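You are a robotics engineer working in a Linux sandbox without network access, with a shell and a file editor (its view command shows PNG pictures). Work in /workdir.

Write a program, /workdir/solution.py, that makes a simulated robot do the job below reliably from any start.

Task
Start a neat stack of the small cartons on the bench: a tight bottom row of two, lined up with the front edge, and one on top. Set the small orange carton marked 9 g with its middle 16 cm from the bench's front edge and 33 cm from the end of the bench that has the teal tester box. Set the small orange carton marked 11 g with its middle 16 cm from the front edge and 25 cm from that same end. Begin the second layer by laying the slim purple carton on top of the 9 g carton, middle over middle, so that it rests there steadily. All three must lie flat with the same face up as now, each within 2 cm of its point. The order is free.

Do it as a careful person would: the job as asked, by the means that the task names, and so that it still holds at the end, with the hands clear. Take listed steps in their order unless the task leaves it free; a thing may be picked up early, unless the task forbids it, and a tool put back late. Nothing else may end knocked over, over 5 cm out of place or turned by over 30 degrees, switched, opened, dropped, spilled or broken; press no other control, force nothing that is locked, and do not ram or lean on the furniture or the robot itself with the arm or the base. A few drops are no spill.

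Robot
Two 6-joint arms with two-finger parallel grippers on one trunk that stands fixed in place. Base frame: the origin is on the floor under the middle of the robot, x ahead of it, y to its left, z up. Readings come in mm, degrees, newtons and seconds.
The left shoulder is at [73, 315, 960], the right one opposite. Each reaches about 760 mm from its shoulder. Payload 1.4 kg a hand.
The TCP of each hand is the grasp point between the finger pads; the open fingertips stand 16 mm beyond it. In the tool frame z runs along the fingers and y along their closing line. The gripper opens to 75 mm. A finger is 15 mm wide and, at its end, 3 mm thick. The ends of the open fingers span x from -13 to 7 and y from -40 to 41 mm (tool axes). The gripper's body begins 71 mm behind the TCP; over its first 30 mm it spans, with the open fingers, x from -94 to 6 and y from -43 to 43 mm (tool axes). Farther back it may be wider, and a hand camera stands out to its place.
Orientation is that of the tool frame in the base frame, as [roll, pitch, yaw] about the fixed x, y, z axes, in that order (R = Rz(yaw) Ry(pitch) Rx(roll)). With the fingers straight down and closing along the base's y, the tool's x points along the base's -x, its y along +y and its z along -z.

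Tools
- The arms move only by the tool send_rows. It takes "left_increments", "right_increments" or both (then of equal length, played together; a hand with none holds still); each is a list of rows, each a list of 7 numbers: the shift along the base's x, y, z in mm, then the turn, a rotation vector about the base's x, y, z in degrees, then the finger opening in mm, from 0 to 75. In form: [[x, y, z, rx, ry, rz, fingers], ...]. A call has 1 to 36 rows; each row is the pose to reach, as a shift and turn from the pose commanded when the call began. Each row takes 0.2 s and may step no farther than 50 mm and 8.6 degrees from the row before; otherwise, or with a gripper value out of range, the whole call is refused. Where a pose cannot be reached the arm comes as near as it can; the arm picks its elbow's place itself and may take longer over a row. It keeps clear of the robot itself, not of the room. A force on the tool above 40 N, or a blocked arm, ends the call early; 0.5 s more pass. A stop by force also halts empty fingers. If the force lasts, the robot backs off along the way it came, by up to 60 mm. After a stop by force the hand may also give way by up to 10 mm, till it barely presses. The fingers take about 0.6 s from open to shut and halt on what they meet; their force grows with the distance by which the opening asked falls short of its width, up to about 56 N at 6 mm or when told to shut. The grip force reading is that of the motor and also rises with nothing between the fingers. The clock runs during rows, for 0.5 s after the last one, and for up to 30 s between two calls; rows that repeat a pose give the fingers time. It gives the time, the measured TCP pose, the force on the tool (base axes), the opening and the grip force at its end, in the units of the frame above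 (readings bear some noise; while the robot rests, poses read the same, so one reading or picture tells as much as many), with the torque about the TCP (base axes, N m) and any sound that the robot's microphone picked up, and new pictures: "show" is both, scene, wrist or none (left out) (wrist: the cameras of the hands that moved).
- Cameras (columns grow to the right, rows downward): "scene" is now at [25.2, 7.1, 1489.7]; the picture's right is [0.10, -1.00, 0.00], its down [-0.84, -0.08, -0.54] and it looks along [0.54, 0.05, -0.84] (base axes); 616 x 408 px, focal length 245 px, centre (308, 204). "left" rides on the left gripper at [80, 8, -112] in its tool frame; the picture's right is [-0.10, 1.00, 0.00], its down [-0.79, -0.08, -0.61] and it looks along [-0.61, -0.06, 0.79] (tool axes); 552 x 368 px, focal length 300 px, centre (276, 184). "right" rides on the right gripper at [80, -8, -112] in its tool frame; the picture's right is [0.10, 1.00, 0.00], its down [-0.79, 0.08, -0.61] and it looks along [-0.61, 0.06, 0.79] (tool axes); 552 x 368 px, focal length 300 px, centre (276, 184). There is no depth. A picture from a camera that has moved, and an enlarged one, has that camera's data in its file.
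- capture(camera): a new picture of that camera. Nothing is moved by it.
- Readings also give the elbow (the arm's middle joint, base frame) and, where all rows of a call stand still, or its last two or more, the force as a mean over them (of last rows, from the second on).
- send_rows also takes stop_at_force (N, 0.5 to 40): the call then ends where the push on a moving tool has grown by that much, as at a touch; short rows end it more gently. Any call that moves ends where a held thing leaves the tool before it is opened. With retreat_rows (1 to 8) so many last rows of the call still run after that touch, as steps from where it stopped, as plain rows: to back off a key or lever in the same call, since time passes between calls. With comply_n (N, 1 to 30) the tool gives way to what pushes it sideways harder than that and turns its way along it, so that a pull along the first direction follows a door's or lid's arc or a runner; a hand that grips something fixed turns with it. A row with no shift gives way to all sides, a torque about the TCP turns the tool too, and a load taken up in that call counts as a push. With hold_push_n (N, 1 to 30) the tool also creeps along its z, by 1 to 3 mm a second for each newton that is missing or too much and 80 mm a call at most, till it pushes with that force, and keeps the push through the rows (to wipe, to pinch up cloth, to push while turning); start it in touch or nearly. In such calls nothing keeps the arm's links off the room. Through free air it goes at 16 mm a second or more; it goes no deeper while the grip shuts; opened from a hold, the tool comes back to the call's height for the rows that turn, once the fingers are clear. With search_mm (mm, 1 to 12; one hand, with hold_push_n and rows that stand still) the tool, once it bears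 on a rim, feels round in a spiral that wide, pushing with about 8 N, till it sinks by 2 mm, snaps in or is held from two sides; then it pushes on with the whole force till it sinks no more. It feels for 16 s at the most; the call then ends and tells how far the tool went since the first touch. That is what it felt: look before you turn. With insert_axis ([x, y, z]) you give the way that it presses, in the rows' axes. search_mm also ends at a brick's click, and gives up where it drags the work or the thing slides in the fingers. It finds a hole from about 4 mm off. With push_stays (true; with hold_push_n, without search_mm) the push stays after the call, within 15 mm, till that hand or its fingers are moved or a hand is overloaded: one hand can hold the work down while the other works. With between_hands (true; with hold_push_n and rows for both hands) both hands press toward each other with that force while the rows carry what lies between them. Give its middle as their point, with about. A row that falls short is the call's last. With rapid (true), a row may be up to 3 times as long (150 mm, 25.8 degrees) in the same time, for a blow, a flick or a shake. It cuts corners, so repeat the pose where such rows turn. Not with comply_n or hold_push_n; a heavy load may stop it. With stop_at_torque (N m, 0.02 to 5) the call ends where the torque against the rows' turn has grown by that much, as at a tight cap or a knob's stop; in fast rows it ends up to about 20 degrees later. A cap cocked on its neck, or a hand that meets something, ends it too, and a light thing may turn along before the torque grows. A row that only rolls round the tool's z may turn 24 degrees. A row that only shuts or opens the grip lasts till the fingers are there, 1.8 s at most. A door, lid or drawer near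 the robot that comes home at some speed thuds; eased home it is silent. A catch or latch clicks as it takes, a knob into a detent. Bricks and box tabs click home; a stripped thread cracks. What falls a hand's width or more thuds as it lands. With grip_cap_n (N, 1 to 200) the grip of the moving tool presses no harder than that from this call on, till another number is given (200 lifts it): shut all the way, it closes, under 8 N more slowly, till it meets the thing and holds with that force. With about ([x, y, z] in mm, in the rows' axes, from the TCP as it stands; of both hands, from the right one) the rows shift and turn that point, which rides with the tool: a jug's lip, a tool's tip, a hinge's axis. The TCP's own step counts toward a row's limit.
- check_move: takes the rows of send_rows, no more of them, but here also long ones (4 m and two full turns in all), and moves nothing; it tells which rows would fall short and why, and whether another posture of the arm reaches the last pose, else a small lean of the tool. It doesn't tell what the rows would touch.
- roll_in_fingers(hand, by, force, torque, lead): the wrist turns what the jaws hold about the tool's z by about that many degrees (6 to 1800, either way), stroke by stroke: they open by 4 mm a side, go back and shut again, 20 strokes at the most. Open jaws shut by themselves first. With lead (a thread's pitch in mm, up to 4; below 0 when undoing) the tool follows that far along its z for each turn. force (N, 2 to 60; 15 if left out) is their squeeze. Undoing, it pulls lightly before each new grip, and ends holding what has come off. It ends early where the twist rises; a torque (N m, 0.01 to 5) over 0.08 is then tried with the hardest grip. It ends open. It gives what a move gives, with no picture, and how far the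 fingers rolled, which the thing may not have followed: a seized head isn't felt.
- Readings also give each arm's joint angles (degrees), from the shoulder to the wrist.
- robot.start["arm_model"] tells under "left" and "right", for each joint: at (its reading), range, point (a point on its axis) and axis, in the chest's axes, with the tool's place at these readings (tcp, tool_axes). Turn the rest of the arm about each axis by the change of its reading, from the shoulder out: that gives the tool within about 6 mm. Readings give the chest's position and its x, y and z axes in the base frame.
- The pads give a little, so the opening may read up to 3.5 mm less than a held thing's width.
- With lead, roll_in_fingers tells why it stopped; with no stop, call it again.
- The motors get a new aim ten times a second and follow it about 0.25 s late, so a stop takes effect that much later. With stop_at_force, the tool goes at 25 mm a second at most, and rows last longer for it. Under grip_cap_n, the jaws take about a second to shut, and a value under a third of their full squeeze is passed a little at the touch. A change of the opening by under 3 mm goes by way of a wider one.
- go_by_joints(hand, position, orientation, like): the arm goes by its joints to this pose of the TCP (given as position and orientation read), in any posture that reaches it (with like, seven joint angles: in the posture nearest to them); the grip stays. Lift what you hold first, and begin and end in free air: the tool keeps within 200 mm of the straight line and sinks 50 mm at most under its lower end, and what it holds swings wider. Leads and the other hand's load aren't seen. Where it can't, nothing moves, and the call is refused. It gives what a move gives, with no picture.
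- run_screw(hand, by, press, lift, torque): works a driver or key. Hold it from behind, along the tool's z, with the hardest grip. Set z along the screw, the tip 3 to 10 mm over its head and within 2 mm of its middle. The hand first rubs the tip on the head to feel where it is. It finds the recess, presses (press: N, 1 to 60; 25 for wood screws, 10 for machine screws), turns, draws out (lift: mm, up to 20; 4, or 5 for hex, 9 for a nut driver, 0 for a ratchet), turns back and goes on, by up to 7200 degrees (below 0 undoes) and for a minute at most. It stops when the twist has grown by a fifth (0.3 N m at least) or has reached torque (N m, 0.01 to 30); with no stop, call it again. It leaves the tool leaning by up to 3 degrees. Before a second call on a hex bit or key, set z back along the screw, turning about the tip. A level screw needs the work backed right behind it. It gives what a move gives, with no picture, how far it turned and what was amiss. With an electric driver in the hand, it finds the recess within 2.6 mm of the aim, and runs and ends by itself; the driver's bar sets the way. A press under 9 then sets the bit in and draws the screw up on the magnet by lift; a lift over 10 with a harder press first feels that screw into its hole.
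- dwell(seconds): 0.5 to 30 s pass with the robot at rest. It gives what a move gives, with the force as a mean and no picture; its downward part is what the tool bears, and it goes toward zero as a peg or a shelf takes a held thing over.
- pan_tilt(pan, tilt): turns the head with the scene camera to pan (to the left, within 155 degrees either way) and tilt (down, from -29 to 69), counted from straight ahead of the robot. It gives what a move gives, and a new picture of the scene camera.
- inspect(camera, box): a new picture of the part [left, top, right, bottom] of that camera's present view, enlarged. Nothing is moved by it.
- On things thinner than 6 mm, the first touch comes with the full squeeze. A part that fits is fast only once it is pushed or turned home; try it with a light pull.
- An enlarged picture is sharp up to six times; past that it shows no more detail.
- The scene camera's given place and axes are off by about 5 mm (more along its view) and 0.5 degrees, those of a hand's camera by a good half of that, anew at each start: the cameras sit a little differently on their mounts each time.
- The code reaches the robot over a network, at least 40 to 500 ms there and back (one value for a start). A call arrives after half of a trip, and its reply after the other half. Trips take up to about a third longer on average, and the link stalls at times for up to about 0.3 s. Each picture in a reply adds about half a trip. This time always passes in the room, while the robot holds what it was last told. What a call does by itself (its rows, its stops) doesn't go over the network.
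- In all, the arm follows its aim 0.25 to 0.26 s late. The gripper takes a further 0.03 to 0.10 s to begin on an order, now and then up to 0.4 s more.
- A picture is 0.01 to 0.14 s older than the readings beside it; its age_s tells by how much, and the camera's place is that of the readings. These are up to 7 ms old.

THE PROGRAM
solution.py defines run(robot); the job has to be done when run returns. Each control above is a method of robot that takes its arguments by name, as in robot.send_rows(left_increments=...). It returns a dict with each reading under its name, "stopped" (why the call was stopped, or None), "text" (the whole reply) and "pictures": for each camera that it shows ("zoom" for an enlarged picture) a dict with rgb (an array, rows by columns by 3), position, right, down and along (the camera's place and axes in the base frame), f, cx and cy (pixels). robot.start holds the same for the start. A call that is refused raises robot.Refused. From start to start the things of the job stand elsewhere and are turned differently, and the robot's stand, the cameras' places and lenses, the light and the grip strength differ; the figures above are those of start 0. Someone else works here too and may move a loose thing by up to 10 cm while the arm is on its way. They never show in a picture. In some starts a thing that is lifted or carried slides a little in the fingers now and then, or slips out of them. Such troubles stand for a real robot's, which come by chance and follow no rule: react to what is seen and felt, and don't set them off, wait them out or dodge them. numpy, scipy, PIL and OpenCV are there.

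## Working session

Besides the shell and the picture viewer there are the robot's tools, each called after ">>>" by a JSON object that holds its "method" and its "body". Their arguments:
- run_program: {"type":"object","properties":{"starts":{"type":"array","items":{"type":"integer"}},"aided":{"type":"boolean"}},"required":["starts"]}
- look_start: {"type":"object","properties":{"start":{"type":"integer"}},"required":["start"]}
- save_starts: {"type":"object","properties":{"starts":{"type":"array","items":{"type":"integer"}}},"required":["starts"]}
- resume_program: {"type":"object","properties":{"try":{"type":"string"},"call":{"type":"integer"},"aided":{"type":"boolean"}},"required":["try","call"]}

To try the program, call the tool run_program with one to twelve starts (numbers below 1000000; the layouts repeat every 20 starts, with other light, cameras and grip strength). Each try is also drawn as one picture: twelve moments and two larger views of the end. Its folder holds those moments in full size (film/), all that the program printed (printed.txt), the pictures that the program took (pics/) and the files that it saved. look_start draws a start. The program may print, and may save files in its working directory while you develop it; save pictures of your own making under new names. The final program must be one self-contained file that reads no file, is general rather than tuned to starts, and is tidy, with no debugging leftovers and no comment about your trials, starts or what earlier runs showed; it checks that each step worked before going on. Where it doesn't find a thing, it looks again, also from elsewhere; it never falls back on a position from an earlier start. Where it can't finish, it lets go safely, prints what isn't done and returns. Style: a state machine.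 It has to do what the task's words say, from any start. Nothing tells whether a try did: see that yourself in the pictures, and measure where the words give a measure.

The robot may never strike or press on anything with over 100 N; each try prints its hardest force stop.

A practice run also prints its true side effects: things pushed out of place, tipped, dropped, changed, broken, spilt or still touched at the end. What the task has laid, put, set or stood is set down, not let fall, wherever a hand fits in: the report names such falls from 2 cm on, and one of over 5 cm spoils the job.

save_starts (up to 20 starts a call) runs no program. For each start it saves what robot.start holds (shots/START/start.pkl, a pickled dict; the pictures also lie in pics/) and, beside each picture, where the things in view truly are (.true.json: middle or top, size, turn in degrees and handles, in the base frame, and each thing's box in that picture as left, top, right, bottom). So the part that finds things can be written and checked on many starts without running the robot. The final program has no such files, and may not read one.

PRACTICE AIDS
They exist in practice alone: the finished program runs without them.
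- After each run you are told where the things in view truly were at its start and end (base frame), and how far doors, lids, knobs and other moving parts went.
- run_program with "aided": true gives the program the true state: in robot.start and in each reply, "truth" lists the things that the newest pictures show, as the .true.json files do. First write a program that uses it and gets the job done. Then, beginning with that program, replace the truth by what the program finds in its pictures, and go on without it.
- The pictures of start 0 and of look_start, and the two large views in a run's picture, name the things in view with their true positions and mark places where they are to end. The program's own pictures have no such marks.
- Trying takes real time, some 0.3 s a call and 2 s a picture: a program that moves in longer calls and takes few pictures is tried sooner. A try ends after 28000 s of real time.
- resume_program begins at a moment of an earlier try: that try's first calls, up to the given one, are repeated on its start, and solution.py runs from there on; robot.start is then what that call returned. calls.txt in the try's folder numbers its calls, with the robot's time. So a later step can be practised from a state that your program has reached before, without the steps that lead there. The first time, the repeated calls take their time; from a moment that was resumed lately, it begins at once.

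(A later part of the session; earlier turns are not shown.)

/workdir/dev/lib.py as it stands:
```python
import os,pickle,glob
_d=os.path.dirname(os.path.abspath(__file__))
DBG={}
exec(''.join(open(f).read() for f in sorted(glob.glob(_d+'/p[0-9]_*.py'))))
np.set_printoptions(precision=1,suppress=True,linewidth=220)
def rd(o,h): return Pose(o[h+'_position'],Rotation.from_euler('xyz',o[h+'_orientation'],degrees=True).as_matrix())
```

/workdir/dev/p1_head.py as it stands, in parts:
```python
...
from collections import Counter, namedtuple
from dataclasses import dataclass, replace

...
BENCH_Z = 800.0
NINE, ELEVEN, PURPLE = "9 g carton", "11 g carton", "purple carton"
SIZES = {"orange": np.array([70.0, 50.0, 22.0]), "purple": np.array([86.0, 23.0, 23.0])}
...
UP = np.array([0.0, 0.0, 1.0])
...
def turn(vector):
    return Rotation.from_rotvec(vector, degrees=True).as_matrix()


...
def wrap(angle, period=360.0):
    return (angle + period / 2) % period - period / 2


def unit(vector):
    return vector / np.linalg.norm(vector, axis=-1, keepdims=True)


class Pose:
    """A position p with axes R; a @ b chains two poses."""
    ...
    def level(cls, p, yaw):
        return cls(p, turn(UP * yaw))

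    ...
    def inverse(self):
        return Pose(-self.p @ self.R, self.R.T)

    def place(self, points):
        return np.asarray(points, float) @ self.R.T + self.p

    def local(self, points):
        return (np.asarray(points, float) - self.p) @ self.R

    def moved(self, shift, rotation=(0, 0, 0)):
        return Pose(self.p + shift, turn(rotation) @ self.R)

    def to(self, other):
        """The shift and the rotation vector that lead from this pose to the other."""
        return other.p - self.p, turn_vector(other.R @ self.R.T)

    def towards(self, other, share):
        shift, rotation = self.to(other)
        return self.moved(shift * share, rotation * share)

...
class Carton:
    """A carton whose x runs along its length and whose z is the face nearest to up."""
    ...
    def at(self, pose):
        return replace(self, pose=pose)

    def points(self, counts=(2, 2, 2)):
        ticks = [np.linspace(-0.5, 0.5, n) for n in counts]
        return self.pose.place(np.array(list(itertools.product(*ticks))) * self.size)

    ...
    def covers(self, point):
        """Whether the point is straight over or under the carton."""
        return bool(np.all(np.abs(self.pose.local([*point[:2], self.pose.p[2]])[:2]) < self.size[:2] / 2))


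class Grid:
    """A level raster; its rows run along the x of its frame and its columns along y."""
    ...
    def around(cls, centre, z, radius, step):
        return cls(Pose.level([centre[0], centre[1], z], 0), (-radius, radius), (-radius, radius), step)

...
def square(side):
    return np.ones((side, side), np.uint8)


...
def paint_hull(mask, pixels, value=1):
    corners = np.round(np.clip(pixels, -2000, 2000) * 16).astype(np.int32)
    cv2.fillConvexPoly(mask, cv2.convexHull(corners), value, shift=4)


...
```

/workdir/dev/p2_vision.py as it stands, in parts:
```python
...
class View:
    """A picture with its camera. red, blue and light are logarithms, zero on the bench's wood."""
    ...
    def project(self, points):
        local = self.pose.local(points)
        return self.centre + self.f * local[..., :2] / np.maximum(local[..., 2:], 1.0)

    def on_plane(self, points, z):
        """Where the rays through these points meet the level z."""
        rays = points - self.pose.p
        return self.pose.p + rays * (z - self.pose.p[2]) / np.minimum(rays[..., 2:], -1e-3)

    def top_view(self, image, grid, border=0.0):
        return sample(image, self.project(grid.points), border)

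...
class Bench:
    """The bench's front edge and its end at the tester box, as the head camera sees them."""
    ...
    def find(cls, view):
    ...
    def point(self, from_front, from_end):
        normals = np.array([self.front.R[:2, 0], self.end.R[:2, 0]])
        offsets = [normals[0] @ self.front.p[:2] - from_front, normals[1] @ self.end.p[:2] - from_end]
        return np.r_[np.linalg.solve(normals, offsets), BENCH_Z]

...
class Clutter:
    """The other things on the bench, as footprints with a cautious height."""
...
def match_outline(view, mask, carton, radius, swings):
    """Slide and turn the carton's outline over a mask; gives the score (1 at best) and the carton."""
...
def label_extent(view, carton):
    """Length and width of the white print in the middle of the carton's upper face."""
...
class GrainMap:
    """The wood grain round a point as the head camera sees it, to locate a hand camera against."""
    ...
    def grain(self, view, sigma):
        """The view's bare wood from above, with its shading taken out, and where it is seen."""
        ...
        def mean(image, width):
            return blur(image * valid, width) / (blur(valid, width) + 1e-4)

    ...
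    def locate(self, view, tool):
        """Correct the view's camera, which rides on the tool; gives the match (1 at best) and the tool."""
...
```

View /tmp/a.png

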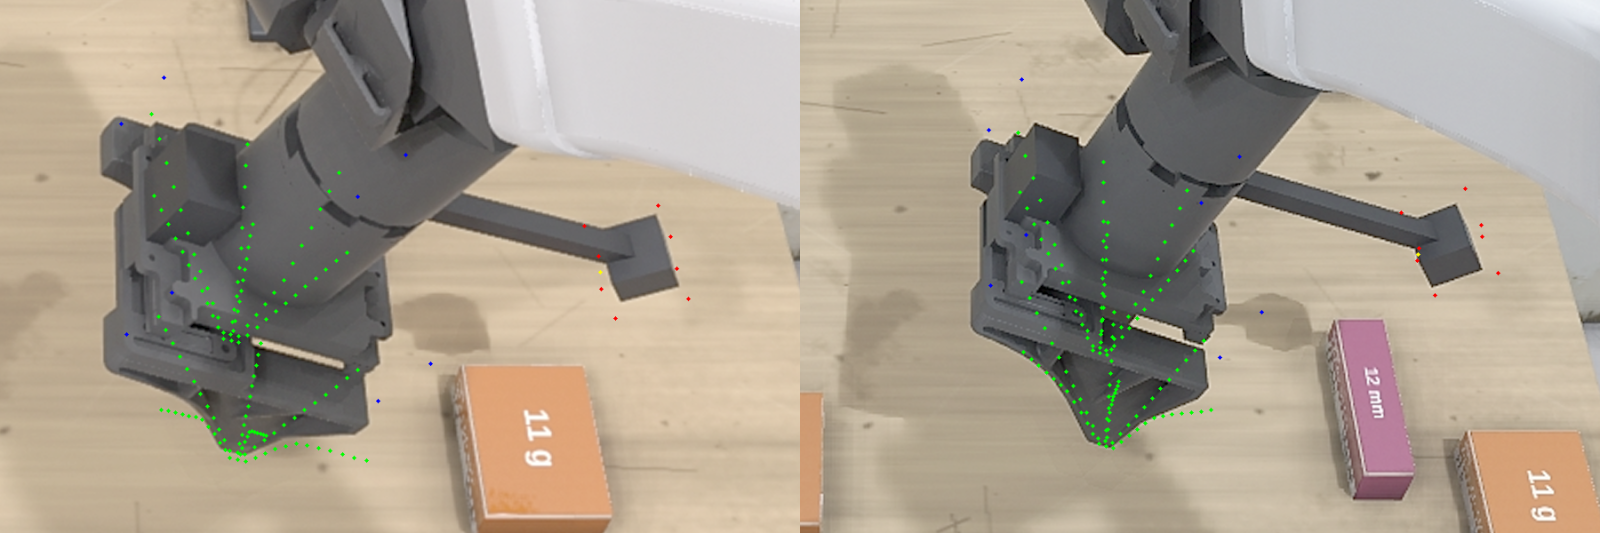

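```bash
cd /workdir/dev; cat > p3_hand.py <<'EOF'
# ---------------------------------------------------------------- the hands

# Cross-sections of a finger, from its tip back: z, least x and thickness (tool frame).
FINGER = np.array([[16, 0, 3], [-5, -20, 7], [-20, -35, 11], [-60, -75, 36]], float)
FINGERTIP = np.array([7.0, 0.0, 16.0])
FULLY_OPEN = 75.0
GRIP_FORCE = 25.0
GUARD_FORCE = 20.0


def finger_points(opening, side, levels):
    z = np.asarray(levels, float)
    least_x, thickness = (np.interp(-z, -FINGER[:, 0], FINGER[:, n]) for n in (1, 2))
    return np.concatenate([np.stack([7 + across * (least_x - 7), side * (opening / 2 + out * thickness), z], 1)
                           for across in (0, 0.5, 1) for out in (0, 1)])


def hide_gripper(view, tool, opening):
    """Mark the fingers and the gripper's body as hidden in a hand camera's view."""
    for side in (1, -1):
        for levels in zip(FINGER[:-1, 0], FINGER[1:, 0]):
            paint_hull(view.hidden, view.project(tool.place(finger_points(opening, side, levels))))
    body = list(itertools.product((-90, 7), (-75, 75), (-62, -100)))
    paint_hull(view.hidden, view.project(tool.place(body)))
    near = cv2.dilate(view.hidden, square(17)) > 0
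    dark = cv2.dilate(((view.light < -0.45) & (view.red < 0.12)).astype(np.uint8), square(5)) > 0
    view.hidden = ((near & dark) | (cv2.erode(view.hidden, square(11)) > 0)).astype(np.uint8)


def pointing_down(yaw, lean):
    """Tool axes with the fingers down, leant forward by lean and then turned by yaw."""
    return turn(UP * yaw) @ turn([0, -lean, 0]) @ np.diag([-1.0, 1.0, -1.0])


class Reach:
    """The arm's joint limits in closed form, from the robot's own arm model."""

    def __init__(self, model, chest):
        base, shoulder, _, elbow, pitch, _, roll = chest.place(model["point"])
        tool = chest @ Pose(model["tcp"], np.array(model["tool_axes"]).T)
        wrist = roll + tool.R[:, 2] * ((chest.place(model["point"][5]) - roll) @ tool.R[:, 2])
        self.base = np.r_[base[:2], shoulder[2]]
        self.shoulder_out = np.linalg.norm(shoulder - self.base)
        self.upper, self.fore, self.last = (np.linalg.norm(a - b) for a, b in
                                            ((elbow, shoulder), (pitch, elbow), (wrist, pitch)))
        self.wrist = tool.local(wrist)
        self.zeros = np.array(model["at"])[[1, 3, 4]] - self.solve(tool)[1]
        self.limits = np.array(model["range"])[[1, 3, 4]]
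        self.roll_limit = min(np.abs(model["range"][6]))

    def solve(self, tool):
        """Unused stretch, the three pitch joints (but for their zeros) and the size of the roll."""
        wrist = tool.place(self.wrist) - self.base
        radial = unit(wrist * [1, 1, 0])
        last = np.arctan2(tool.R[2, 2], tool.R[:, 2] @ radial)
        out = wrist @ radial - self.shoulder_out - self.last * np.cos(last)
        up = wrist[2] - self.last * np.sin(last)
        span, slope = np.hypot(out, up), np.arctan2(up, out)
        upper, fore = (slope + sign * np.arccos(np.clip((a * a + span * span - b * b) / (2 * a * span), -1, 1))
                       for sign, a, b in ((1, self.upper, self.fore), (-1, self.fore, self.upper)))
        roll = np.arccos(np.clip(tool.R[:, 0] @ (np.sin(last) * radial - np.cos(last) * UP), -1, 1))
        return self.upper + self.fore - span, np.degrees([-upper, upper - fore, fore - last]), np.degrees(roll)

    def margin(self, tool):
        """Roughly how many millimetres the pose lies inside the arm's reach."""
        stretch, pitches, roll = self.solve(tool)
        pitches = pitches + self.zeros
        spare = min(*(pitches - self.limits[:, 0]), *(self.limits[:, 1] - pitches), self.roll_limit - roll)
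        return min(stretch, 3 * spare)


class Link:
    """Calls to the robot; keeps the newest readings."""

    def __init__(self, robot):
        self.robot = robot
        self.readings = dict(robot.start)

    def call(self, control, **arguments):
        reply = getattr(self.robot, control)(**arguments)
        self.readings.update(reply)
        return reply

    def enlarge(self, scene, centre, times):
        """A new, enlarged picture from the head camera round a point."""
        size = np.array(scene.light.shape[::-1])
        extent = np.round(size / times)
        corner = np.clip(np.round(scene.project(centre) - extent / 2), 0, size - extent)
        box = [int(n) for n in (*corner, *(corner + extent))]
        return View(self.call("inspect", camera="scene", box=box)["pictures"]["zoom"])


class Hand:
    """One arm. Its poses are true ones: the readings plus the error that was last seen."""

    def __init__(self, link, name):
        self.link, self.name = link, name
        self.side = 1 if name == "left" else -1
        chest = Pose(link.readings["chest position"], np.array(link.readings["chest axes"]).T)
        self.reach = Reach(link.readings["arm_model"][name], chest)
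        self.error = np.zeros(3), np.zeros(3)
        self.opening = FULLY_OPEN
        camera = self.read().inverse() @ View(link.robot.start["pictures"][name]).pose
        housing = camera.place(list(itertools.product((-11, 0, 11), (-11, 0, 11), (0, -23))))
        stalk = np.linspace(camera.place([0, 0, -12]), [0, 0, camera.p[2] - 7], 8) + [0, 0, 6]
        body = list(itertools.product((-94, -44, 6), (-60, -20, 20, 60), (-71,)))
        self.bulk = np.concatenate([housing, stalk, body])

    def read(self):
        angles = self.link.readings[self.name + "_orientation"]
        return Pose(self.link.readings[self.name + "_position"],
                    Rotation.from_euler("xyz", angles, degrees=True).as_matrix())

    @property
    def width(self):
        return self.link.readings[self.name + "_gripper_width"]

    @property
    def pose(self):
        return self.read().moved(*self.error)

    def believe(self, pose):
        self.error = self.read().to(pose)

    def as_read(self, pose):
        return pose.moved(-self.error[0], -self.error[1])

    def margin(self, pose):
        return self.reach.margin(self.as_read(pose))

    def within_reach(self, pose):
        """The pose, drawn toward the shoulder as far as it is beyond the stretched arm."""
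        for _ in range(3):
            short = max(0.0, 3 - self.reach.solve(self.as_read(pose))[0])
            pose = pose.moved(unit((self.reach.base - pose.p) * [1, 1, 0]) * short)
        return pose

    def send(self, steps, **options):
        rows = [[float(n) for n in (*shift, *rotation, self.opening)] for shift, rotation in steps]
        return self.link.call("send_rows", **{self.name + "_increments": rows}, **options)["stopped"]

    def move(self, *goals, pace=35.0, **options):
        """Go straight from goal to goal, pace mm a row at most; gives why it stopped early, or None."""
        start = last = self.pose
        path = []
        for goal in goals:
            shift, rotation = last.to(goal)
            count = int(max(np.linalg.norm(shift) / pace, np.linalg.norm(rotation) / (pace / 5.5))) + 1
            path += [self.within_reach(last.towards(goal, (n + 1) / count)) for n in range(count)]
            last = goal
        path.append(path[-1])
        for first in range(0, len(path), 36):
            part = path[first:first + 36]
            stopped = self.send([start.to(pose) for pose in part], **options)
            if stopped:
                return stopped
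            start = part[-1]
        return None

    def settle(self, goal, within=1.5, tries=3, **options):
        """Move, and make up for what the soft joints fall short."""
        for _ in range(tries):
            shift, rotation = self.pose.to(self.within_reach(goal))
            if np.linalg.norm(shift) < within and np.linalg.norm(rotation) < 0.6 * within:
                break
            stopped = self.move(goal, pace=15.0, **options)
            if stopped:
                return stopped
        return None

    def set_fingers(self, opening):
        self.opening = opening
        self.send([(np.zeros(3), np.zeros(3))] * 2, grip_cap_n=GRIP_FORCE)

    def holds(self, carton):
        return self.opening == 0 and -6 < self.width - carton.size[1] < 4

    def look(self):
        """A picture from the hand's camera, placed by what is believed of the hand."""
        view = View(self.link.call("capture", camera=self.name)["pictures"][self.name])
        view.pose = self.pose @ self.read().inverse() @ view.pose
        hide_gripper(view, self.pose, self.width)
        return view


EOF
cat > p4_plan.py <<'EOF'
# ---------------------------------------------------------------- planning

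TIP_HEIGHT = 5.5  # fingertips above the bottom of the carton that they hold
CARRY_HEIGHTS = (25.0, 38.0, 62.0)  # a carried carton's bottom above the bench; the lowest that is clear is used

# grip is the tool's pose in the carton's frame; lifted and arrival are the carton's poses while carried.
Plan = namedtuple("Plan", "cost hand carton grip opening lifted arrival goal")


def grip_pose(carton, flip, lean, shift):
    axes = pointing_down(flip, lean)
    return Pose([shift, 0, TIP_HEIGHT - carton.size[2] / 2] - axes @ FINGERTIP, axes)


def hover_pose(tool):
    return tool.moved(15 * UP - 45 * tool.R[:, 2])


def penalty(spare, least, comfortable):
    """Zero with a comfortable amount to spare, 4 with the least, and endless below that."""
    return np.inf if spare < least else 4 * (max(0.0, comfortable - spare) / (comfortable - least)) ** 2


class Room:
    """What a hand and its carton have to keep clear of."""

    def __init__(self, cartons, clutter):
        self.cartons, self.clutter = cartons, clutter

    def clearance(self, points):
        return min(near.distance(points).min() for near in (*self.cartons, self.clutter))

    def hand_cost(self, hand, tool, opening):
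        fingers = np.concatenate([finger_points(opening, side, (16, 9, 2, -5, -12, -20, -33, -46, -60))
                                  for side in (1, -1)])
        bulk = tool.place(hand.bulk)
        return (penalty(self.clearance(tool.place(fingers)), 1.5, 12)
                + penalty(min(self.clearance(bulk), bulk[:, 2].min() - BENCH_Z), 8, 28))


def stand_off(carton, room):
    """A shift away from a close neighbour, kept until the hand has seen where it truly is."""
    for other in room.cartons:
        if abs(other.lift - carton.lift) < 10 and other.distance(carton.points((5, 5, 2))).min() < 25:
            return 16 * unit((carton.pose.p - other.pose.p) * [1, 1, 0])
    return np.zeros(3)


def carry_route(carton, goal, room):
    """The lowest clear way to carry a carton: its cost and the carton's poses at both ends."""
    arrival = goal.moved(stand_off(carton.at(goal), room))
    for extra, height in enumerate(CARRY_HEIGHTS):
        z = BENCH_Z + height + carton.size[2] / 2
        if z < max(carton.pose.p[2], goal.p[2]) + 12:
            continue
        ends = [Pose([*pose.p[:2], z], pose.R) for pose in (carton.pose, arrival)]
        swept = [carton.at(ends[0].towards(ends[1], share)).points((7, 4, 2)) for share in np.linspace(0, 1, 20)]
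        if room.clearance(np.concatenate(swept)) > 12:
            return 0.5 * extra ** 3, *ends
    return np.inf, None, None


def plan_move(hands, carton, goal, room):
    """The best hand and grip to bring the carton to the goal (either way round), or None."""
    if min([other.distance(carton.at(goal).points((12, 8, 3)) + UP * 4).min() for other in room.cartons] + [9]) < 2:
        return None
    length, width = carton.size[:2]
    shifts = np.array([0, -0.4, 0.4, -0.7, 0.7, -1, 1]) * (length / 2 - 16)
    openings = [min(width + gap, FULLY_OPEN) for gap in (26, 18, 12)]
    best = Plan(np.inf, *[None] * 7)
    for end in (goal, goal.moved(0, UP * 180)):
        swing = abs(wrap(end.yaw - carton.pose.yaw))
        route_cost, lifted, arrival = carry_route(carton, end, room)
        if lifted is None or swing > 150:
            continue
        route = [lifted.towards(arrival, share) for share in np.linspace(0, 1, 5)]
        for lean, shift, flip, hand in itertools.product((20, 25, 15, 30, 35, 8, 40, 0, 45, 50), shifts, (0, 180), hands):
            cost = route_cost + ((lean - 20) / 18) ** 2 + (shift / 20) ** 2 + swing / 180
            if cost >= best.cost:
                continue
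            grip = grip_pose(carton, flip, lean, shift)
            pick, put = carton.pose @ grip, end @ grip
            if min(hand.margin(pick), hand.margin(put)) < 6:
                continue
            carried = [pose @ grip for pose in route]
            cost += penalty(min(hand.margin(tool) for tool in (pick, put, hover_pose(pick), *carried)), 6, 35)
            if cost >= best.cost:
                continue
            cost += room.hand_cost(hand, put, width + 12) + max(room.hand_cost(hand, tool, width) for tool in carried)
            extra, opening = min((room.hand_cost(hand, pick, opening) + penalty((opening - width) / 2, 1.5, 12), -opening)
                                 for opening in openings)
            if cost + extra < best.cost:
                best = Plan(cost + extra, hand, carton, grip, -opening, lifted, arrival, end)
    return best if best.hand else None


class Layout:
    """The bench with its cartons by name, and where each of them belongs."""

    def __init__(self, bench, cartons, clutter):
        self.bench, self.cartons, self.clutter = bench, cartons, clutter

    def after(self, name, pose):
        return Layout(self.bench, {**self.cartons, name: self.cartons[name].at(pose)}, self.clutter)

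    def others(self, name):
        return [carton for key, carton in self.cartons.items() if key != name]

    def room(self, name):
        return Room(self.others(name), self.clutter)

    def goal(self, name):
        if name == PURPLE:
            base = self.cartons[NINE]
            foot = base.pose.p + UP * base.size[2] / 2
        else:
            foot = self.bench.point(FROM_FRONT, FROM_END[name])
        return Pose.level(foot + UP * self.cartons[name].size[2] / 2, self.bench.row_yaw)

    def in_place(self, name, within, swing):
        pose, goal = self.cartons[name].pose, self.goal(name)
        return (np.linalg.norm((pose.p - goal.p)[:2]) < within and abs(pose.p[2] - goal.p[2]) < 8
                and abs(wrap(pose.yaw - goal.yaw, 180)) < swing and pose.tilt < 5)

    def is_covered(self, name):
        carton = self.cartons[name]
        return any(other.lift > carton.lift + 4 and carton.distance(other.points((12, 8, 2))).min() < 4
                   for other in self.others(name))

    def plan(self, hands, name, goal=None):
        if self.is_covered(name):
            return None
        return plan_move(hands, self.cartons[name], goal or self.goal(name), self.room(name))

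    def free_spots(self, name):
        """Level poses on bare bench and off the row's place, the nearest first."""
        carton = self.cartons[name]
        row = [self.cartons[key].at(self.goal(key)) for key in (NINE, ELEVEN)]
        room = Room(self.others(name) + row, self.clutter)
        spots = [Pose.level(self.bench.point(from_front, from_end) + UP * carton.size[2] / 2, self.bench.row_yaw + 90)
                 for from_front in (80, 160, 240) for from_end in range(90, 640, 60)]
        spots = [spot for spot in spots if room.clearance(carton.at(spot).points((5, 4, 2))) > 30]
        return sorted(spots, key=lambda spot: np.linalg.norm(spot.p - carton.pose.p))

    def plan_aside(self, hands, name, next_plan):
        """Set a carton down on a free spot such that next_plan finds a move from there on."""
        for spot in self.free_spots(name)[:12]:
            first = self.plan(hands, name, spot)
            if first and next_plan(self.after(name, spot)):
                return first
        return None

    def next_move(self, hands, wanted):
        """The next move toward having the wanted cartons in place: the row first, then the top."""
        row = [name for name in wanted if name != PURPLE]

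        def direct(layout):
            plans = [layout.plan(hands, name) for name in row or wanted]
            return min(filter(None, plans), key=lambda plan: plan.cost, default=None)

        def on_top(layout):
            for name in row:
                layout = layout.after(name, layout.goal(name))
            return layout.plan(hands, PURPLE)

        plan = direct(self)
        if plan and row and self.cartons[PURPLE].lift < 4 and not on_top(self):
            return self.plan_aside(hands, PURPLE, on_top) or plan
        for name in sorted(self.cartons, key=lambda name: (name != PURPLE, name not in wanted)):
            plan = plan or self.plan_aside(hands, name, direct)
        return plan


EOF
cat > t9.py <<'EOF'
from lib import *
import json,time,types
class Free:
    def distance(s,P): return np.full(P.shape[:-1],500.)
for i in range(20):
    s=pickle.load(open(f'../shots/{i}/start.pkl','rb'));th={}
    for c in ['scene','left','right']:
        for t in json.load(open(f'../shots/{i}/pics/000_{c}.true.json'))['things']:th.setdefault(t['name'],t)
    link=Link(types.SimpleNamespace(start=s));hands=[Hand(link,h) for h in('left','right')]
    top=np.array(th['bench top']['top']);b=Bench(Pose.level(top-[400,0,0],180),Pose.level(top-[0,800,0],-90))
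    C={n:Carton(col,Pose.level([*th[k]['centre'][:2],800+SIZES[col][2]/2],0),n) for n,col,k in((NINE,'orange','9 g roller box'),(ELEVEN,'orange','11 g roller box'),(PURPLE,'purple','12 mm spark plug box'))}
    L=Layout(b,C,Free());line=f'{i:2d}';t0=time.time()
    for k in range(6):
        w=[n for n in C if not L.in_place(n,5,4)]
        if not w:break
        p=L.next_move(hands,w)
        if p is None:line+=' NONE';break
        tool=p.carton.pose@p.grip;lean=np.degrees(np.arccos(-tool.R[2,2]))
        line+=f" | {p.carton.name[:2]} {p.hand.name[0]} c{p.cost:.1f} lean{lean:.0f} s{(p.grip.place(FINGERTIP))[0]:.0f} o{p.opening:.0f} h{p.lifted.p[2]-811:.0f} y{p.goal.yaw:.0f} m{p.hand.margin(tool):.0f},{p.hand.margin(p.goal@p.grip):.0f}"
        L=L.after(p.carton.name,p.goal)
    print(line,'%.1fs'%(time.time()-t0))
r=hands[1].reach;print(r.upper,r.fore,r.last,r.wrist,r.zeros,r.shoulder_out)
EOF
python3 t9.py
```

```text
 0 | 11 r c0.5 lean20 s0 o75 h25 y90 m124,48 | 9  l c0.5 lean20 s0 o75 h25 y-90 m148,85 | pu l c3.3 lean35 s0 o49 h38 y-90 m41,108 0.8s
 1 | 11 r c0.6 lean25 s0 o75 h25 y90 m118,39 | 9  l c0.6 lean25 s0 o75 h25 y-90 m122,31 | pu r c3.8 lean40 s0 o49 h38 y90 m47,36 0.9s
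 2 | 9  l c0.5 lean20 s0 o75 h25 y-90 m156,63 | 11 r c1.0 lean20 s0 o75 h38 y90 m152,72 | pu r c2.6 lean25 s0 o49 h38 y90 m74,39 1.5s
 3 | 11 r c0.5 lean20 s0 o75 h25 y90 m166,137 | 9  l c0.5 lean20 s0 o75 h25 y-90 m160,76 | pu r c2.5 lean20 s0 o49 h38 y90 m75,93 0.9s
 4 | 9  l c0.5 lean20 s0 o75 h25 y-90 m172,63 | 11 r c1.2 lean25 s-8 o75 h25 y90 m181,86 | pu r c2.8 lean30 s0 o49 h38 y90 m53,53 1.4s
 5 | 11 r c0.5 lean20 s0 o75 h25 y90 m119,72 | 9  l c0.5 lean20 s0 o75 h25 y-90 m155,63 | pu r c2.9 lean30 s0 o49 h38 y90 m40,53 1.1s
 6 | 9  l c0.6 lean25 s0 o75 h25 y-90 m179,51 | 11 r c1.0 lean20 s0 o75 h38 y90 m166,92 | pu r c2.5 lean20 s0 o49 h38 y90 m68,52 1.1s
 7 | 11 r c0.5 lean20 s0 o75 h25 y90 m169,114 | 9  l c0.5 lean20 s0 o75 h25 y-90 m135,104 | pu r c2.6 lean25 s0 o49 h38 y90 m54,79 1.3s
 8 | 9  l c0.5 lean20 s0 o75 h25 y-90 m89,41 | 11 r c0.9 lean30 s0 o75 h25 y90 m143,30 | pu r c4.9 lean45 s-11 o49 h38 y90 m41,32 0.9s
 9 | 11 r c0.5 lean20 s0 o75 h25 y90 m176,72 | 9  l c0.5 lean20 s0 o75 h25 y-90 m135,63 | pu r c2.6 lean25 s0 o49 h38 y90 m49,40 0.8s
10 | 11 r c0.5 lean20 s0 o75 h25 y90 m171,72 | 9  l c0.5 lean20 s0 o75 h25 y-90 m155,63 | pu r c3.2 lean35 s0 o49 h38 y90 m49,67 1.0s
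11 | 11 r c0.5 lean20 s0 o75 h25 y90 m156,92 | 9  l c0.5 lean20 s0 o75 h25 y-90 m174,37 | pu r c2.6 lean25 s0 o49 h38 y90 m48,65 0.9s
12 | 11 r c0.5 lean20 s0 o75 h25 y90 m151,72 | 9  l c0.5 lean20 s0 o75 h25 y-90 m149,63 | pu r c3.1 lean30 s-11 o49 h38 y90 m45,59 0.8s
13 | 9  l c0.5 lean20 s0 o75 h25 y-90 m183,104 | 11 r c3.4 lean20 s-8 o62 h38 y90 m150,118 | pu r c2.5 lean20 s0 o49 h38 y90 m174,64 2.3s
14 | 11 r c0.6 lean25 s0 o75 h25 y90 m103,39 | 9  l c0.6 lean25 s0 o75 h25 y-90 m128,31 | pu r c6.2 lean45 s-19 o49 h38 y90 m35,55 1.0s
15 | 11 r c0.5 lean20 s0 o75 h25 y90 m136,73 | 9  l c0.5 lean20 s0 o75 h25 y-90 m182,63 | pu r c3.5 lean35 s-11 o49 h38 y90 m43,72 1.1s
16 | 9  l c0.5 lean20 s0 o75 h25 y-90 m115,40 | 11 r c0.9 lean30 s0 o75 h25 y90 m84,30 | pu l c4.8 lean45 s-11 o49 h38 y-90 m44,77 1.4s
17 | 9  r c0.5 lean20 s0 o75 h25 y90 m45,58 | 11 r c1.2 lean20 s0 o75 h38 y90 m168,93 | pu r c2.5 lean20 s0 o49 h38 y90 m146,52 1.3s
18 | 11 r c0.5 lean20 s0 o75 h25 y90 m145,137 | 9  l c0.5 lean20 s0 o75 h25 y-90 m161,76 | pu r c2.5 lean20 s0 o49 h38 y90 m70,93 1.3s
19 | 11 r c0.5 lean20 s0 o75 h25 y90 m123,72 | 9  l c0.5 lean20 s0 o75 h25 y-90 m144,63 | pu r c2.8 lean30 s0 o49 h38 y90 m43,54 1.0s
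263.9547318623283 252.33372780367196 73.94689672210235 [ -44.    -0.  -166.3] [ 90.   13.7 -13.8] 20.008499795197036
```

```bash
cd /workdir/dev; cat > p5_survey.py <<'EOF'
# ---------------------------------------------------------------- the survey

LABEL_LENGTHS = {NINE: (17.0, 22.0), ELEVEN: (22.5, 28.0), PURPLE: (23.0, 31.0)}
COLOURS = {NINE: "orange", ELEVEN: "orange", PURPLE: "purple"}
LYING = (30, 30, 0.01, 0.01, 0.01, 20)  # spread for a carton that is known to lie flat


def outline_mask(view, colour):
    """Pixels that may belong to a carton of this colour; the purple one may lie over an orange one."""
    return view.mask(colour) + 0.8 * view.mask("purple") * (colour == "orange")


def sight_cartons(view, bench, colour):
    """Rough poses of what may be cartons of this colour in the whole view, the likeliest first."""
    size = SIZES[colour]
    grid = Grid(Pose.level([0, 0, BENCH_Z + size[2]], 0), (150, 900), (-600, 800), 2.0)
    blobs = ((view.top_view(view.mask(colour), grid) > 0.5) & (bench.margin(grid.points) > -10)).astype(np.uint8)
    count, labels = cv2.connectedComponents(cv2.dilate(blobs, square(9)))
    mask, sighted = outline_mask(view, colour), []
    for label in range(1, count):
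        points = grid.points[(labels == label) & (blobs > 0)]
        if not 500 < len(points) * grid.step ** 2 < 20000:
            continue
        middle = Carton(colour, Pose.level(points.mean(0) - UP * size[2] / 2, 0))
        for _ in range(2):
            score, carton = match_outline(view, mask, middle, 70, range(-90, 90, 6))
            if score < 0.3:
                break
            sighted.append((score, carton))
            paint_hull(mask, view.project(carton.points()), 0)
    return [carton for _, carton in sorted(sighted, key=lambda found: -found[0])]


def examine(view, rough, known):
    """The exact pose of a sighted carton in an enlarged view, or None if it is no carton."""
    if rough.colour == "orange":
        view.hidden = cv2.dilate(view.mask("purple").astype(np.uint8), square(7))
    mask, flat = outline_mask(view, rough.colour), []
    for lift in (0.0, SIZES["orange"][2]):
        start = rough.at(Pose(view.on_plane(rough.pose.p, rough.pose.p[2] + lift), rough.pose.R))
        _, start = match_outline(view, mask, start, 12, range(-12, 13, 3))
        share, carton = fit_edges(view, start, start.pose, LYING)
        free = all(other.distance(carton.points((12, 8, 3))).min() > -3 for other in known)
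        if free and (lift == 0 or any(other.covers(carton.pose.p) for other in known)):
            flat.append((share, carton))
    share, carton = max(flat, key=lambda found: found[0], default=(0, None))
    return carton if share > 0.55 else None


def read_label(view, carton):
    """The name that the print on the carton's upper face gives, or an empty one."""
    length, _ = label_extent(view, carton)
    return next((name for name, (least, most) in LABEL_LENGTHS.items()
                 if COLOURS[name] == carton.colour and least < length < most), "")


def find_cartons(link, scene, bench):
    """The cartons that the head camera shows, by name."""
    found = []
    for colour, expected in Counter(COLOURS.values()).items():
        for rough in sight_cartons(scene, bench, colour)[:expected + 2]:
            if sum(carton.colour == colour for carton in found) < expected:
                view = link.enlarge(scene, rough.pose.p, 6)
                carton = examine(view, rough, found)
                if carton:
                    found.append(replace(carton, name=read_label(view, carton)))
    for carton in found:
        if any(other.lift > carton.lift + 4 and carton.covers(other.pose.p) for other in found):
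            carton.name = ""
    cartons = {carton.name: carton for carton in found if carton.name}
    for carton in found:
        unused = [name for name in COLOURS if COLOURS[name] == carton.colour and name not in cartons]
        if not carton.name and len(unused) == 1:
            cartons[unused[0]] = replace(carton, name=unused[0])
    return cartons


def shows_stranger(view, layout, cartons, centre):
    """Whether a hand's view shows a carton near the centre where none is expected."""
    coloured = ((view.mask("orange") | view.mask("purple")) & (view.hidden == 0)).astype(np.uint8)
    for carton in cartons:
        grown = carton.pose.place(carton.pose.local(carton.points()) * (1 + 14 / carton.size))
        paint_hull(coloured, view.project(grown), 0)
    grid = Grid.around(centre, BENCH_Z + 11, 80, 2.0)
    strange = view.top_view(cv2.morphologyEx(coloured, cv2.MORPH_OPEN, square(5)), grid) > 0.5
    strange &= (layout.bench.margin(grid.points) > 15) & (layout.clutter.distance(grid.points) > 30)
    return strange.sum() * grid.step ** 2 > 250


EOF
cat > p6_job.py <<'EOF'
# ---------------------------------------------------------------- the job

class State(Enum):
    SURVEY = auto()
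    CHOOSE = auto()
    APPROACH = auto()
    GRASP = auto()
    CARRY = auto()
    SET_DOWN = auto()
    PUT_BACK = auto()
    RELEASE = auto()
    RETREAT = auto()
    FINISH = auto()


# Where to look from, in turn: the head's pan and tilt, and the parked hands' x and y.
VIEWPOINTS = ((0, 55, 170, 510), (-20, 55, 110, 560), (20, 50, 110, 560), (0, 66, 80, 540))
NEAT = (5.0, 3.5)  # off its point and out of line: beyond this a carton is set again, at first
GOOD = (13.0, 10.0)  # beyond this it is not done
MOST_MOVES = 16


class Job:
    """The state machine. Each state's method does its step, checks it and names the next state."""

    def __init__(self, robot):
        self.link = Link(robot)
        self.hands = [Hand(self.link, name) for name in ("left", "right")]
        self.viewpoint = 0
        self.scene = self.layout = self.plan = self.grain = None
        self.in_hand = None  # the held carton's pose in the tool's frame
        self.pick_error = None
        self.moves = 0
        self.set_downs = Counter()

    def run(self):
        state = State.SURVEY
        while state is not State.FINISH:
            state = getattr(self, state.name.lower())()
        self.report()

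    # ------------------------------------------------------------ looking and choosing

    def survey(self):
        """Park the hands and find the bench and the cartons, from elsewhere if need be."""
        self.layout = None
        for _ in VIEWPOINTS:
            pan, tilt, x, y = VIEWPOINTS[self.viewpoint]
            for hand in self.hands:
                park = Pose([x, hand.side * y, 1000], pointing_down(hand.side * 30, 0))
                if np.linalg.norm(hand.pose.p - park.p) > 30:
                    hand.move(park, pace=42.0)
            self.scene = View(self.link.call("pan_tilt", pan=pan, tilt=tilt)["pictures"]["scene"])
            bench = Bench.find(self.scene)
            cartons = find_cartons(self.link, self.scene, bench) if bench else {}
            if len(cartons) == len(COLOURS):
                self.layout = Layout(bench, cartons, Clutter(self.scene, bench, cartons.values()))
                return State.CHOOSE
            self.viewpoint = (self.viewpoint + 1) % len(VIEWPOINTS)
        return State.FINISH

    def is_done(self, name):
        fussy = self.set_downs[name] < 2 and not self.layout.is_covered(name)
        return self.layout.in_place(name, *(NEAT if fussy else GOOD))

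    def choose(self):
        """Plan the next move, and note the grain where it ends while the hands are out of the way."""
        wanted = [name for name in COLOURS if not self.is_done(name)]
        if not wanted or self.moves >= MOST_MOVES:
            return State.FINISH
        self.moves += 1
        self.plan = self.layout.next_move(self.hands, wanted)
        if self.plan is None:
            return State.FINISH
        self.grain = GrainMap(self.link.enlarge(self.scene, self.plan.goal.p, 3), self.plan.goal.p)
        return State.APPROACH

    # ------------------------------------------------------------ picking up

    def sight_target(self, radius):
        """Find the carton in the hand's view and learn the hand's error from it; False if it is not
        where the survey had it, or has a new neighbour."""
        hand, carton = self.plan.hand, self.plan.carton
        view = hand.look()
        score, seen = match_outline(view, np.maximum(view.mask(carton.colour), 0.6 * view.hidden),
                                    carton, radius, range(-12, 13, 3))
        share, seen = fit_edges(view, seen, seen.pose, (30, 30, 10, 4, 4, 20))
        if share < 0.55:
            return False
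        correction = carton.pose @ seen.pose.inverse()
        surprise = np.linalg.norm((correction @ hand.pose).p - hand.pose.p)
        hand.believe(correction @ hand.pose)
        view.pose = correction @ view.pose
        return (min(surprise, np.linalg.norm(hand.error[0])) < 24
                and not shows_stranger(view, self.layout, self.layout.cartons.values(), carton.pose.p))

    def approach(self):
        """Bring the open fingers over the carton, by sight."""
        hand, carton = self.plan.hand, self.plan.carton
        hover = hover_pose(carton.pose @ self.plan.grip)
        hand.opening = self.plan.opening
        if hand.move(hover_pose(hover), hover.moved(8 * UP)) or not self.sight_target(40):
            return State.RETREAT
        if hand.settle(hover, within=2.0) or not self.sight_target(15):
            return State.RETREAT
        return State.GRASP

    def grasp(self):
        """Go down round the carton, see that it is between the fingers, and shut them."""
        hand, carton = self.plan.hand, self.plan.carton
        pick = carton.pose @ self.plan.grip
        for _ in range(3):
            hand.move(pick, pace=15.0, stop_at_force=GUARD_FORCE)
            if not self.sight_target(12):
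                return State.RETREAT
            miss = np.abs(carton.pose.R.T @ (hand.pose.p - pick.p))
            if np.all(miss < (5, 2.5, 2.5)):
                break
        if np.any(miss > (12, 8, 7)):
            return State.RETREAT
        hand.set_fingers(0.0)
        self.in_hand = hand.pose.inverse() @ carton.pose
        self.in_hand.p[1] = 0.0
        self.pick_error = hand.error
        return State.CARRY if hand.holds(carton) else State.RELEASE

    # ------------------------------------------------------------ carrying and setting down

    @property
    def held(self):
        return self.plan.carton.at(self.plan.hand.pose @ self.in_hand)

    def tool_for(self, pose):
        return pose @ self.in_hand.inverse()

    def sight_held(self, view):
        """Measure how the carton sits in the fingers now; it may have slid."""
        tool, held = self.plan.hand.pose, self.held
        spread = (8, 8, 8, 6, 6, 6)
        best = fit_edges(view, held, held.pose, spread)
        if best[0] < 0.7:
            for along, down, pitch in itertools.product((-10, 0, 10), (0, 8), (-12, 0, 12)):
                start = held.pose @ Pose([along, 0, -down], turn([0, pitch, 0]))
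                best = max(best, fit_edges(view, held.at(start), start, spread), key=lambda found: found[0])
        if best[0] > 0.45:
            self.in_hand = tool.inverse() @ best[1].pose

    def carry(self):
        """Lift the carton and bring it, low over the bench, near its goal."""
        plan, hand = self.plan, self.plan.hand
        hand.move(self.tool_for(plan.lifted), pace=10.0)
        hand.settle(self.tool_for(plan.lifted), within=3.0, tries=1)
        if not hand.holds(plan.carton):
            return State.RELEASE
        self.sight_held(hand.look())
        route = [self.tool_for(plan.lifted.towards(plan.arrival, share)) for share in np.linspace(0, 1, 5)]
        stopped = hand.move(*route, pace=20.0)
        if not hand.holds(plan.carton):
            return State.RELEASE
        return State.PUT_BACK if stopped else State.SET_DOWN

    def sight_place(self):
        """Locate the hand by the grain and the carton in the hand; gives the view, or None without a match."""
        hand = self.plan.hand
        view = hand.look()
        self.sight_held(view)
        match, tool = self.grain.locate(view, hand.pose)
        if match < 0.45:
            return None
        hand.believe(tool)
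        return view

    def place_is_ready(self, view):
        """Whether the goal is as the survey had it: nothing new there, and what is to bear the carton unmoved."""
        others = self.layout.others(self.plan.carton.name)
        if shows_stranger(view, self.layout, [self.held, *others], self.plan.goal.p):
            return False
        paint_hull(view.hidden, view.project(self.held.points()))
        view.hidden = cv2.dilate(view.hidden, square(5))
        for base in others:
            if base.covers(self.plan.goal.p):
                face = np.zeros_like(view.hidden)
                paint_hull(face, view.project(base.points()[1::2]))
                face = (face > 0) & (view.hidden == 0)
                if face.sum() > 200 and view.mask(base.colour)[face].mean() < 0.5:
                    return False
        return True

    def lower(self, goal):
        """Lower the held carton until it bears on what is under the goal."""
        hand = self.plan.hand
        surface = goal.p[2] - self.plan.carton.size[2] / 2
        for _ in range(3):
            stopped = hand.move(self.tool_for(goal.moved(-2 * UP)), pace=8.0, stop_at_force=GUARD_FORCE)
            if not hand.holds(self.plan.carton) or self.held.points()[:, 2].min() - surface < (4 if stopped else 1):
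                break

    def set_down(self):
        """Line the carton up over its goal by sight, and lower it."""
        plan, hand = self.plan, self.plan.hand
        goal = plan.goal
        view = self.sight_place()
        if view and not self.place_is_ready(view):
            return State.PUT_BACK
        if view is None and np.linalg.norm(goal.p - plan.carton.pose.p) > 60:
            goal = Pose([*plan.arrival.p[:2], goal.p[2]], goal.R)
        hand.move(self.tool_for(Pose([*goal.p[:2], plan.arrival.p[2]], goal.R)), pace=10.0)
        for _ in range(3):
            hand.settle(self.tool_for(goal.moved(8 * UP)), within=1.2)
            if not hand.holds(plan.carton):
                return State.RELEASE
            self.sight_place()
            hand.settle(self.tool_for(goal.moved(8 * UP)), within=1.5, tries=2)
            self.lower(goal)
            if not hand.holds(plan.carton):
                return State.RELEASE
            self.sight_place()
            shift, rotation = self.held.pose.to(goal)
            if np.linalg.norm(shift[:2]) < 2.5 and abs(rotation[2]) < 2 and shift[2] > -4:
                break
        self.set_downs[plan.carton.name] += 1
        return State.RELEASE

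    def put_back(self):
        """The way or the goal is not free: return the carton to where it came from."""
        plan, hand = self.plan, self.plan.hand
        hand.move(*(self.tool_for(plan.arrival.towards(plan.lifted, share)) for share in np.linspace(0, 1, 5)), pace=20.0)
        hand.error = self.pick_error
        if hand.holds(plan.carton):
            hand.settle(self.tool_for(plan.carton.pose.moved(10 * UP)), stop_at_force=GUARD_FORCE)
            self.lower(plan.carton.pose)
        return State.RELEASE

    def release(self):
        """Open the fingers a little; if the carton has slipped out, leave them as they are."""
        hand, carton = self.plan.hand, self.plan.carton
        if hand.width > 10:
            hand.set_fingers(min(max(hand.width, carton.size[1]) + 14, FULLY_OPEN))
        self.in_hand = None
        return State.RETREAT

    def retreat(self):
        """Rise clear of the cartons."""
        hand = self.plan.hand
        clear = hand.pose.moved(30 * UP)
        hand.move(clear, hover_pose(clear), pace=15.0)
        hand.opening = FULLY_OPEN
        return State.SURVEY

    def report(self):
        if self.layout is None:
            print("Not done: the bench and the three cartons could not all be found.")
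            return
        undone = [name for name in COLOURS if not self.layout.in_place(name, *GOOD)]
        print("Not done: not in place:", ", ".join(undone) + ".") if undone else print("Done.")


def run(robot):
    Job(robot).run()
EOF
sed -i 's/^from dataclasses import dataclass, replace/from dataclasses import dataclass, replace\nfrom enum import Enum, auto/' p1_head.py
sed -i '/DBG.update(locals())/d' p2_vision.py
cat > wrap.py <<'EOF'


# ======== practice logging (not part of the final program)
import pickle as _pk
_LOG=[];_TXT=open('trace.txt','w');np.set_printoptions(precision=1,suppress=True,linewidth=220)
def _p(*a): print(*a,file=_TXT);_TXT.flush()
_call=Link.call
def _lcall(self,control,**k):
    o=_call(self,control,**k);_LOG.append((control,k,o))
    if control=='send_rows':
        h='left' if 'left_increments' in k else 'right';r=k[h+'_increments']
        _p(f"    [{len(_LOG)}] t{o['t']} {h[0]} n{len(r)} d{np.array(r[-1])} -> p{np.array(o[h+'_position'])} F{np.array(o[h+'_wrist_force'])} w{o[h+'_gripper_width']} g{o[h+'_gripper_force']}",('STOP '+str(o['stopped'])) if o['stopped'] else '',[l for l in o['text'].split('\n') if 'reach' in l or 'sound' in l or 'hear' in l] or '')
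    return o
Link.call=_lcall
_mv=Hand.move
def _move(self,*g,**k):
    s=_mv(self,*g,**k);_p('        miss',np.r_[g[-1].to(self.pose)]);return s
Hand.move=_move
_fe=fit_edges
def fit_edges(v,c,pr,sp,*a):
    q,k=_fe(v,c,pr,sp,*a);_p(f'      [{len(_LOG)}] fit {c.colour} q{q:.2f} d{np.r_[c.pose.to(k.pose)]} at{k.pose.p} yaw{k.pose.yaw:.1f}');return q,k
_loc=GrainMap.locate
def _locate(self,v,t):
    m,tt=_loc(self,v,t);_p(f'      grain {m:.2f} d{np.r_[t.to(tt)]}');return m,tt
GrainMap.locate=_locate
_ss=shows_stranger
def shows_stranger(*a):
    r=_ss(*a)
    if r:_p('      STRANGER')
    return r
def _wrap(name):
    f=getattr(Job,name)
    def g(self):
        _p('==',name,f'[{len(_LOG)}]');r=f(self)
        if name=='survey' and self.layout:
            for n,c in self.layout.cartons.items():_p('   ',n,c.pose.p,'yaw %.1f tilt %.1f'%(c.pose.yaw,c.pose.tilt),'off',c.pose.p-self.layout.goal(n).p)
        if name=='choose' and r is State.APPROACH:
            p=self.plan;_p(f"    plan {p.carton.name} {p.hand.name} c{p.cost:.1f} lean{np.degrees(np.arccos(-p.grip.R[2,2])):.0f} s{p.grip.place(FINGERTIP)[0]:.0f} o{p.opening} h{p.lifted.p[2]-811:.0f} goal{p.goal.p} {p.goal.yaw:.0f}")
        if name in('grasp','set_down','carry'):
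            _p('    error',np.r_[self.plan.hand.error],'held',*( (self.held.pose.p,'yaw %.1f tilt %.1f'%(self.held.pose.yaw,self.held.pose.tilt)) if self.in_hand is not None else ()))
            for t in (self.link.readings.get('truth') or []):
                if t['name'][:2]=={NINE:'9 ',ELEVEN:'11',PURPLE:'12'}[self.plan.carton.name]:_p('    TRUE',t['centre'],t['yaw'],t.get('tilt'))
        return r
    setattr(Job,name,g)
for _s in State:
    if hasattr(Job,_s.name.lower()):_wrap(_s.name.lower())
_run=run
def run(robot):
    try:_run(robot)
    finally:_pk.dump([('start',{},robot.start)]+_LOG,open('log.pkl','wb'))
EOF
cat > build.sh <<'EOF'
#!/bin/sh
cd /workdir/dev; cat p[0-9]_*.py > ../solution.py; [ "$1" = dev ] && cat wrap.py >> ../solution.py; python3 -m py_compile ../solution.py && wc -l ../solution.py
EOF
chmod +x build.sh; ./build.sh dev
```

```text
1240 ../solution.py
```

>>> {"method": "run_program", "body": {"starts": [0], "aided": true}}

```text
start 0: the program ran to its end; ended at 629 s after 376 calls; force stops 1, the hardest at 40 N; side effects: none; picture: runs/004_start0/film.png
truly, at the start (base frame, mm): 9 g roller box middle [452.0, 423.0, 811.0], turned 180.0 degrees; bench top top [700.0, 550.0, 800.0], turned 180.0 degrees; 11 g roller box middle [426.0, -72.0, 811.0], turned 180.0 degrees; 12 mm spark plug box middle [594.0, 64.0, 811.0], turned 180.0 degrees; sundries drawer middle [493.0, 68.0, 679.0], slid to 0.0 (shut 0.0, open 330.0); plugs drawer middle [493.0, 550.0, 679.0], slid to 0.0 (shut 0.0, open 330.0)
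truly, at the end (base frame, mm): 9 g roller box middle [460.0, 79.0, 811.0], turned 90.0 degrees; bench top top [700.0, 550.0, 800.0], turned 180.0 degrees; 11 g roller box middle [457.0, 2.0, 811.0], turned -88.0 degrees; 12 mm spark plug box middle [461.0, 75.0, 833.0], turned 91.0 degrees
truly, parts that move: sundries drawer slides from 0 (shut) to 330 (open) mm: 0 at the start, 0 to 0 on the way, 0 at the end; plugs drawer slides from 0 (shut) to 330 (open) mm: 0 at the start, 0 to 0 on the way, 0 at the end; test button slides from 0 (shut) to 4 (open) mm: -0 at the start, -0 to -0 on the way, -0 at the end
Not done: the bench and the three cartons could not all be found.
```

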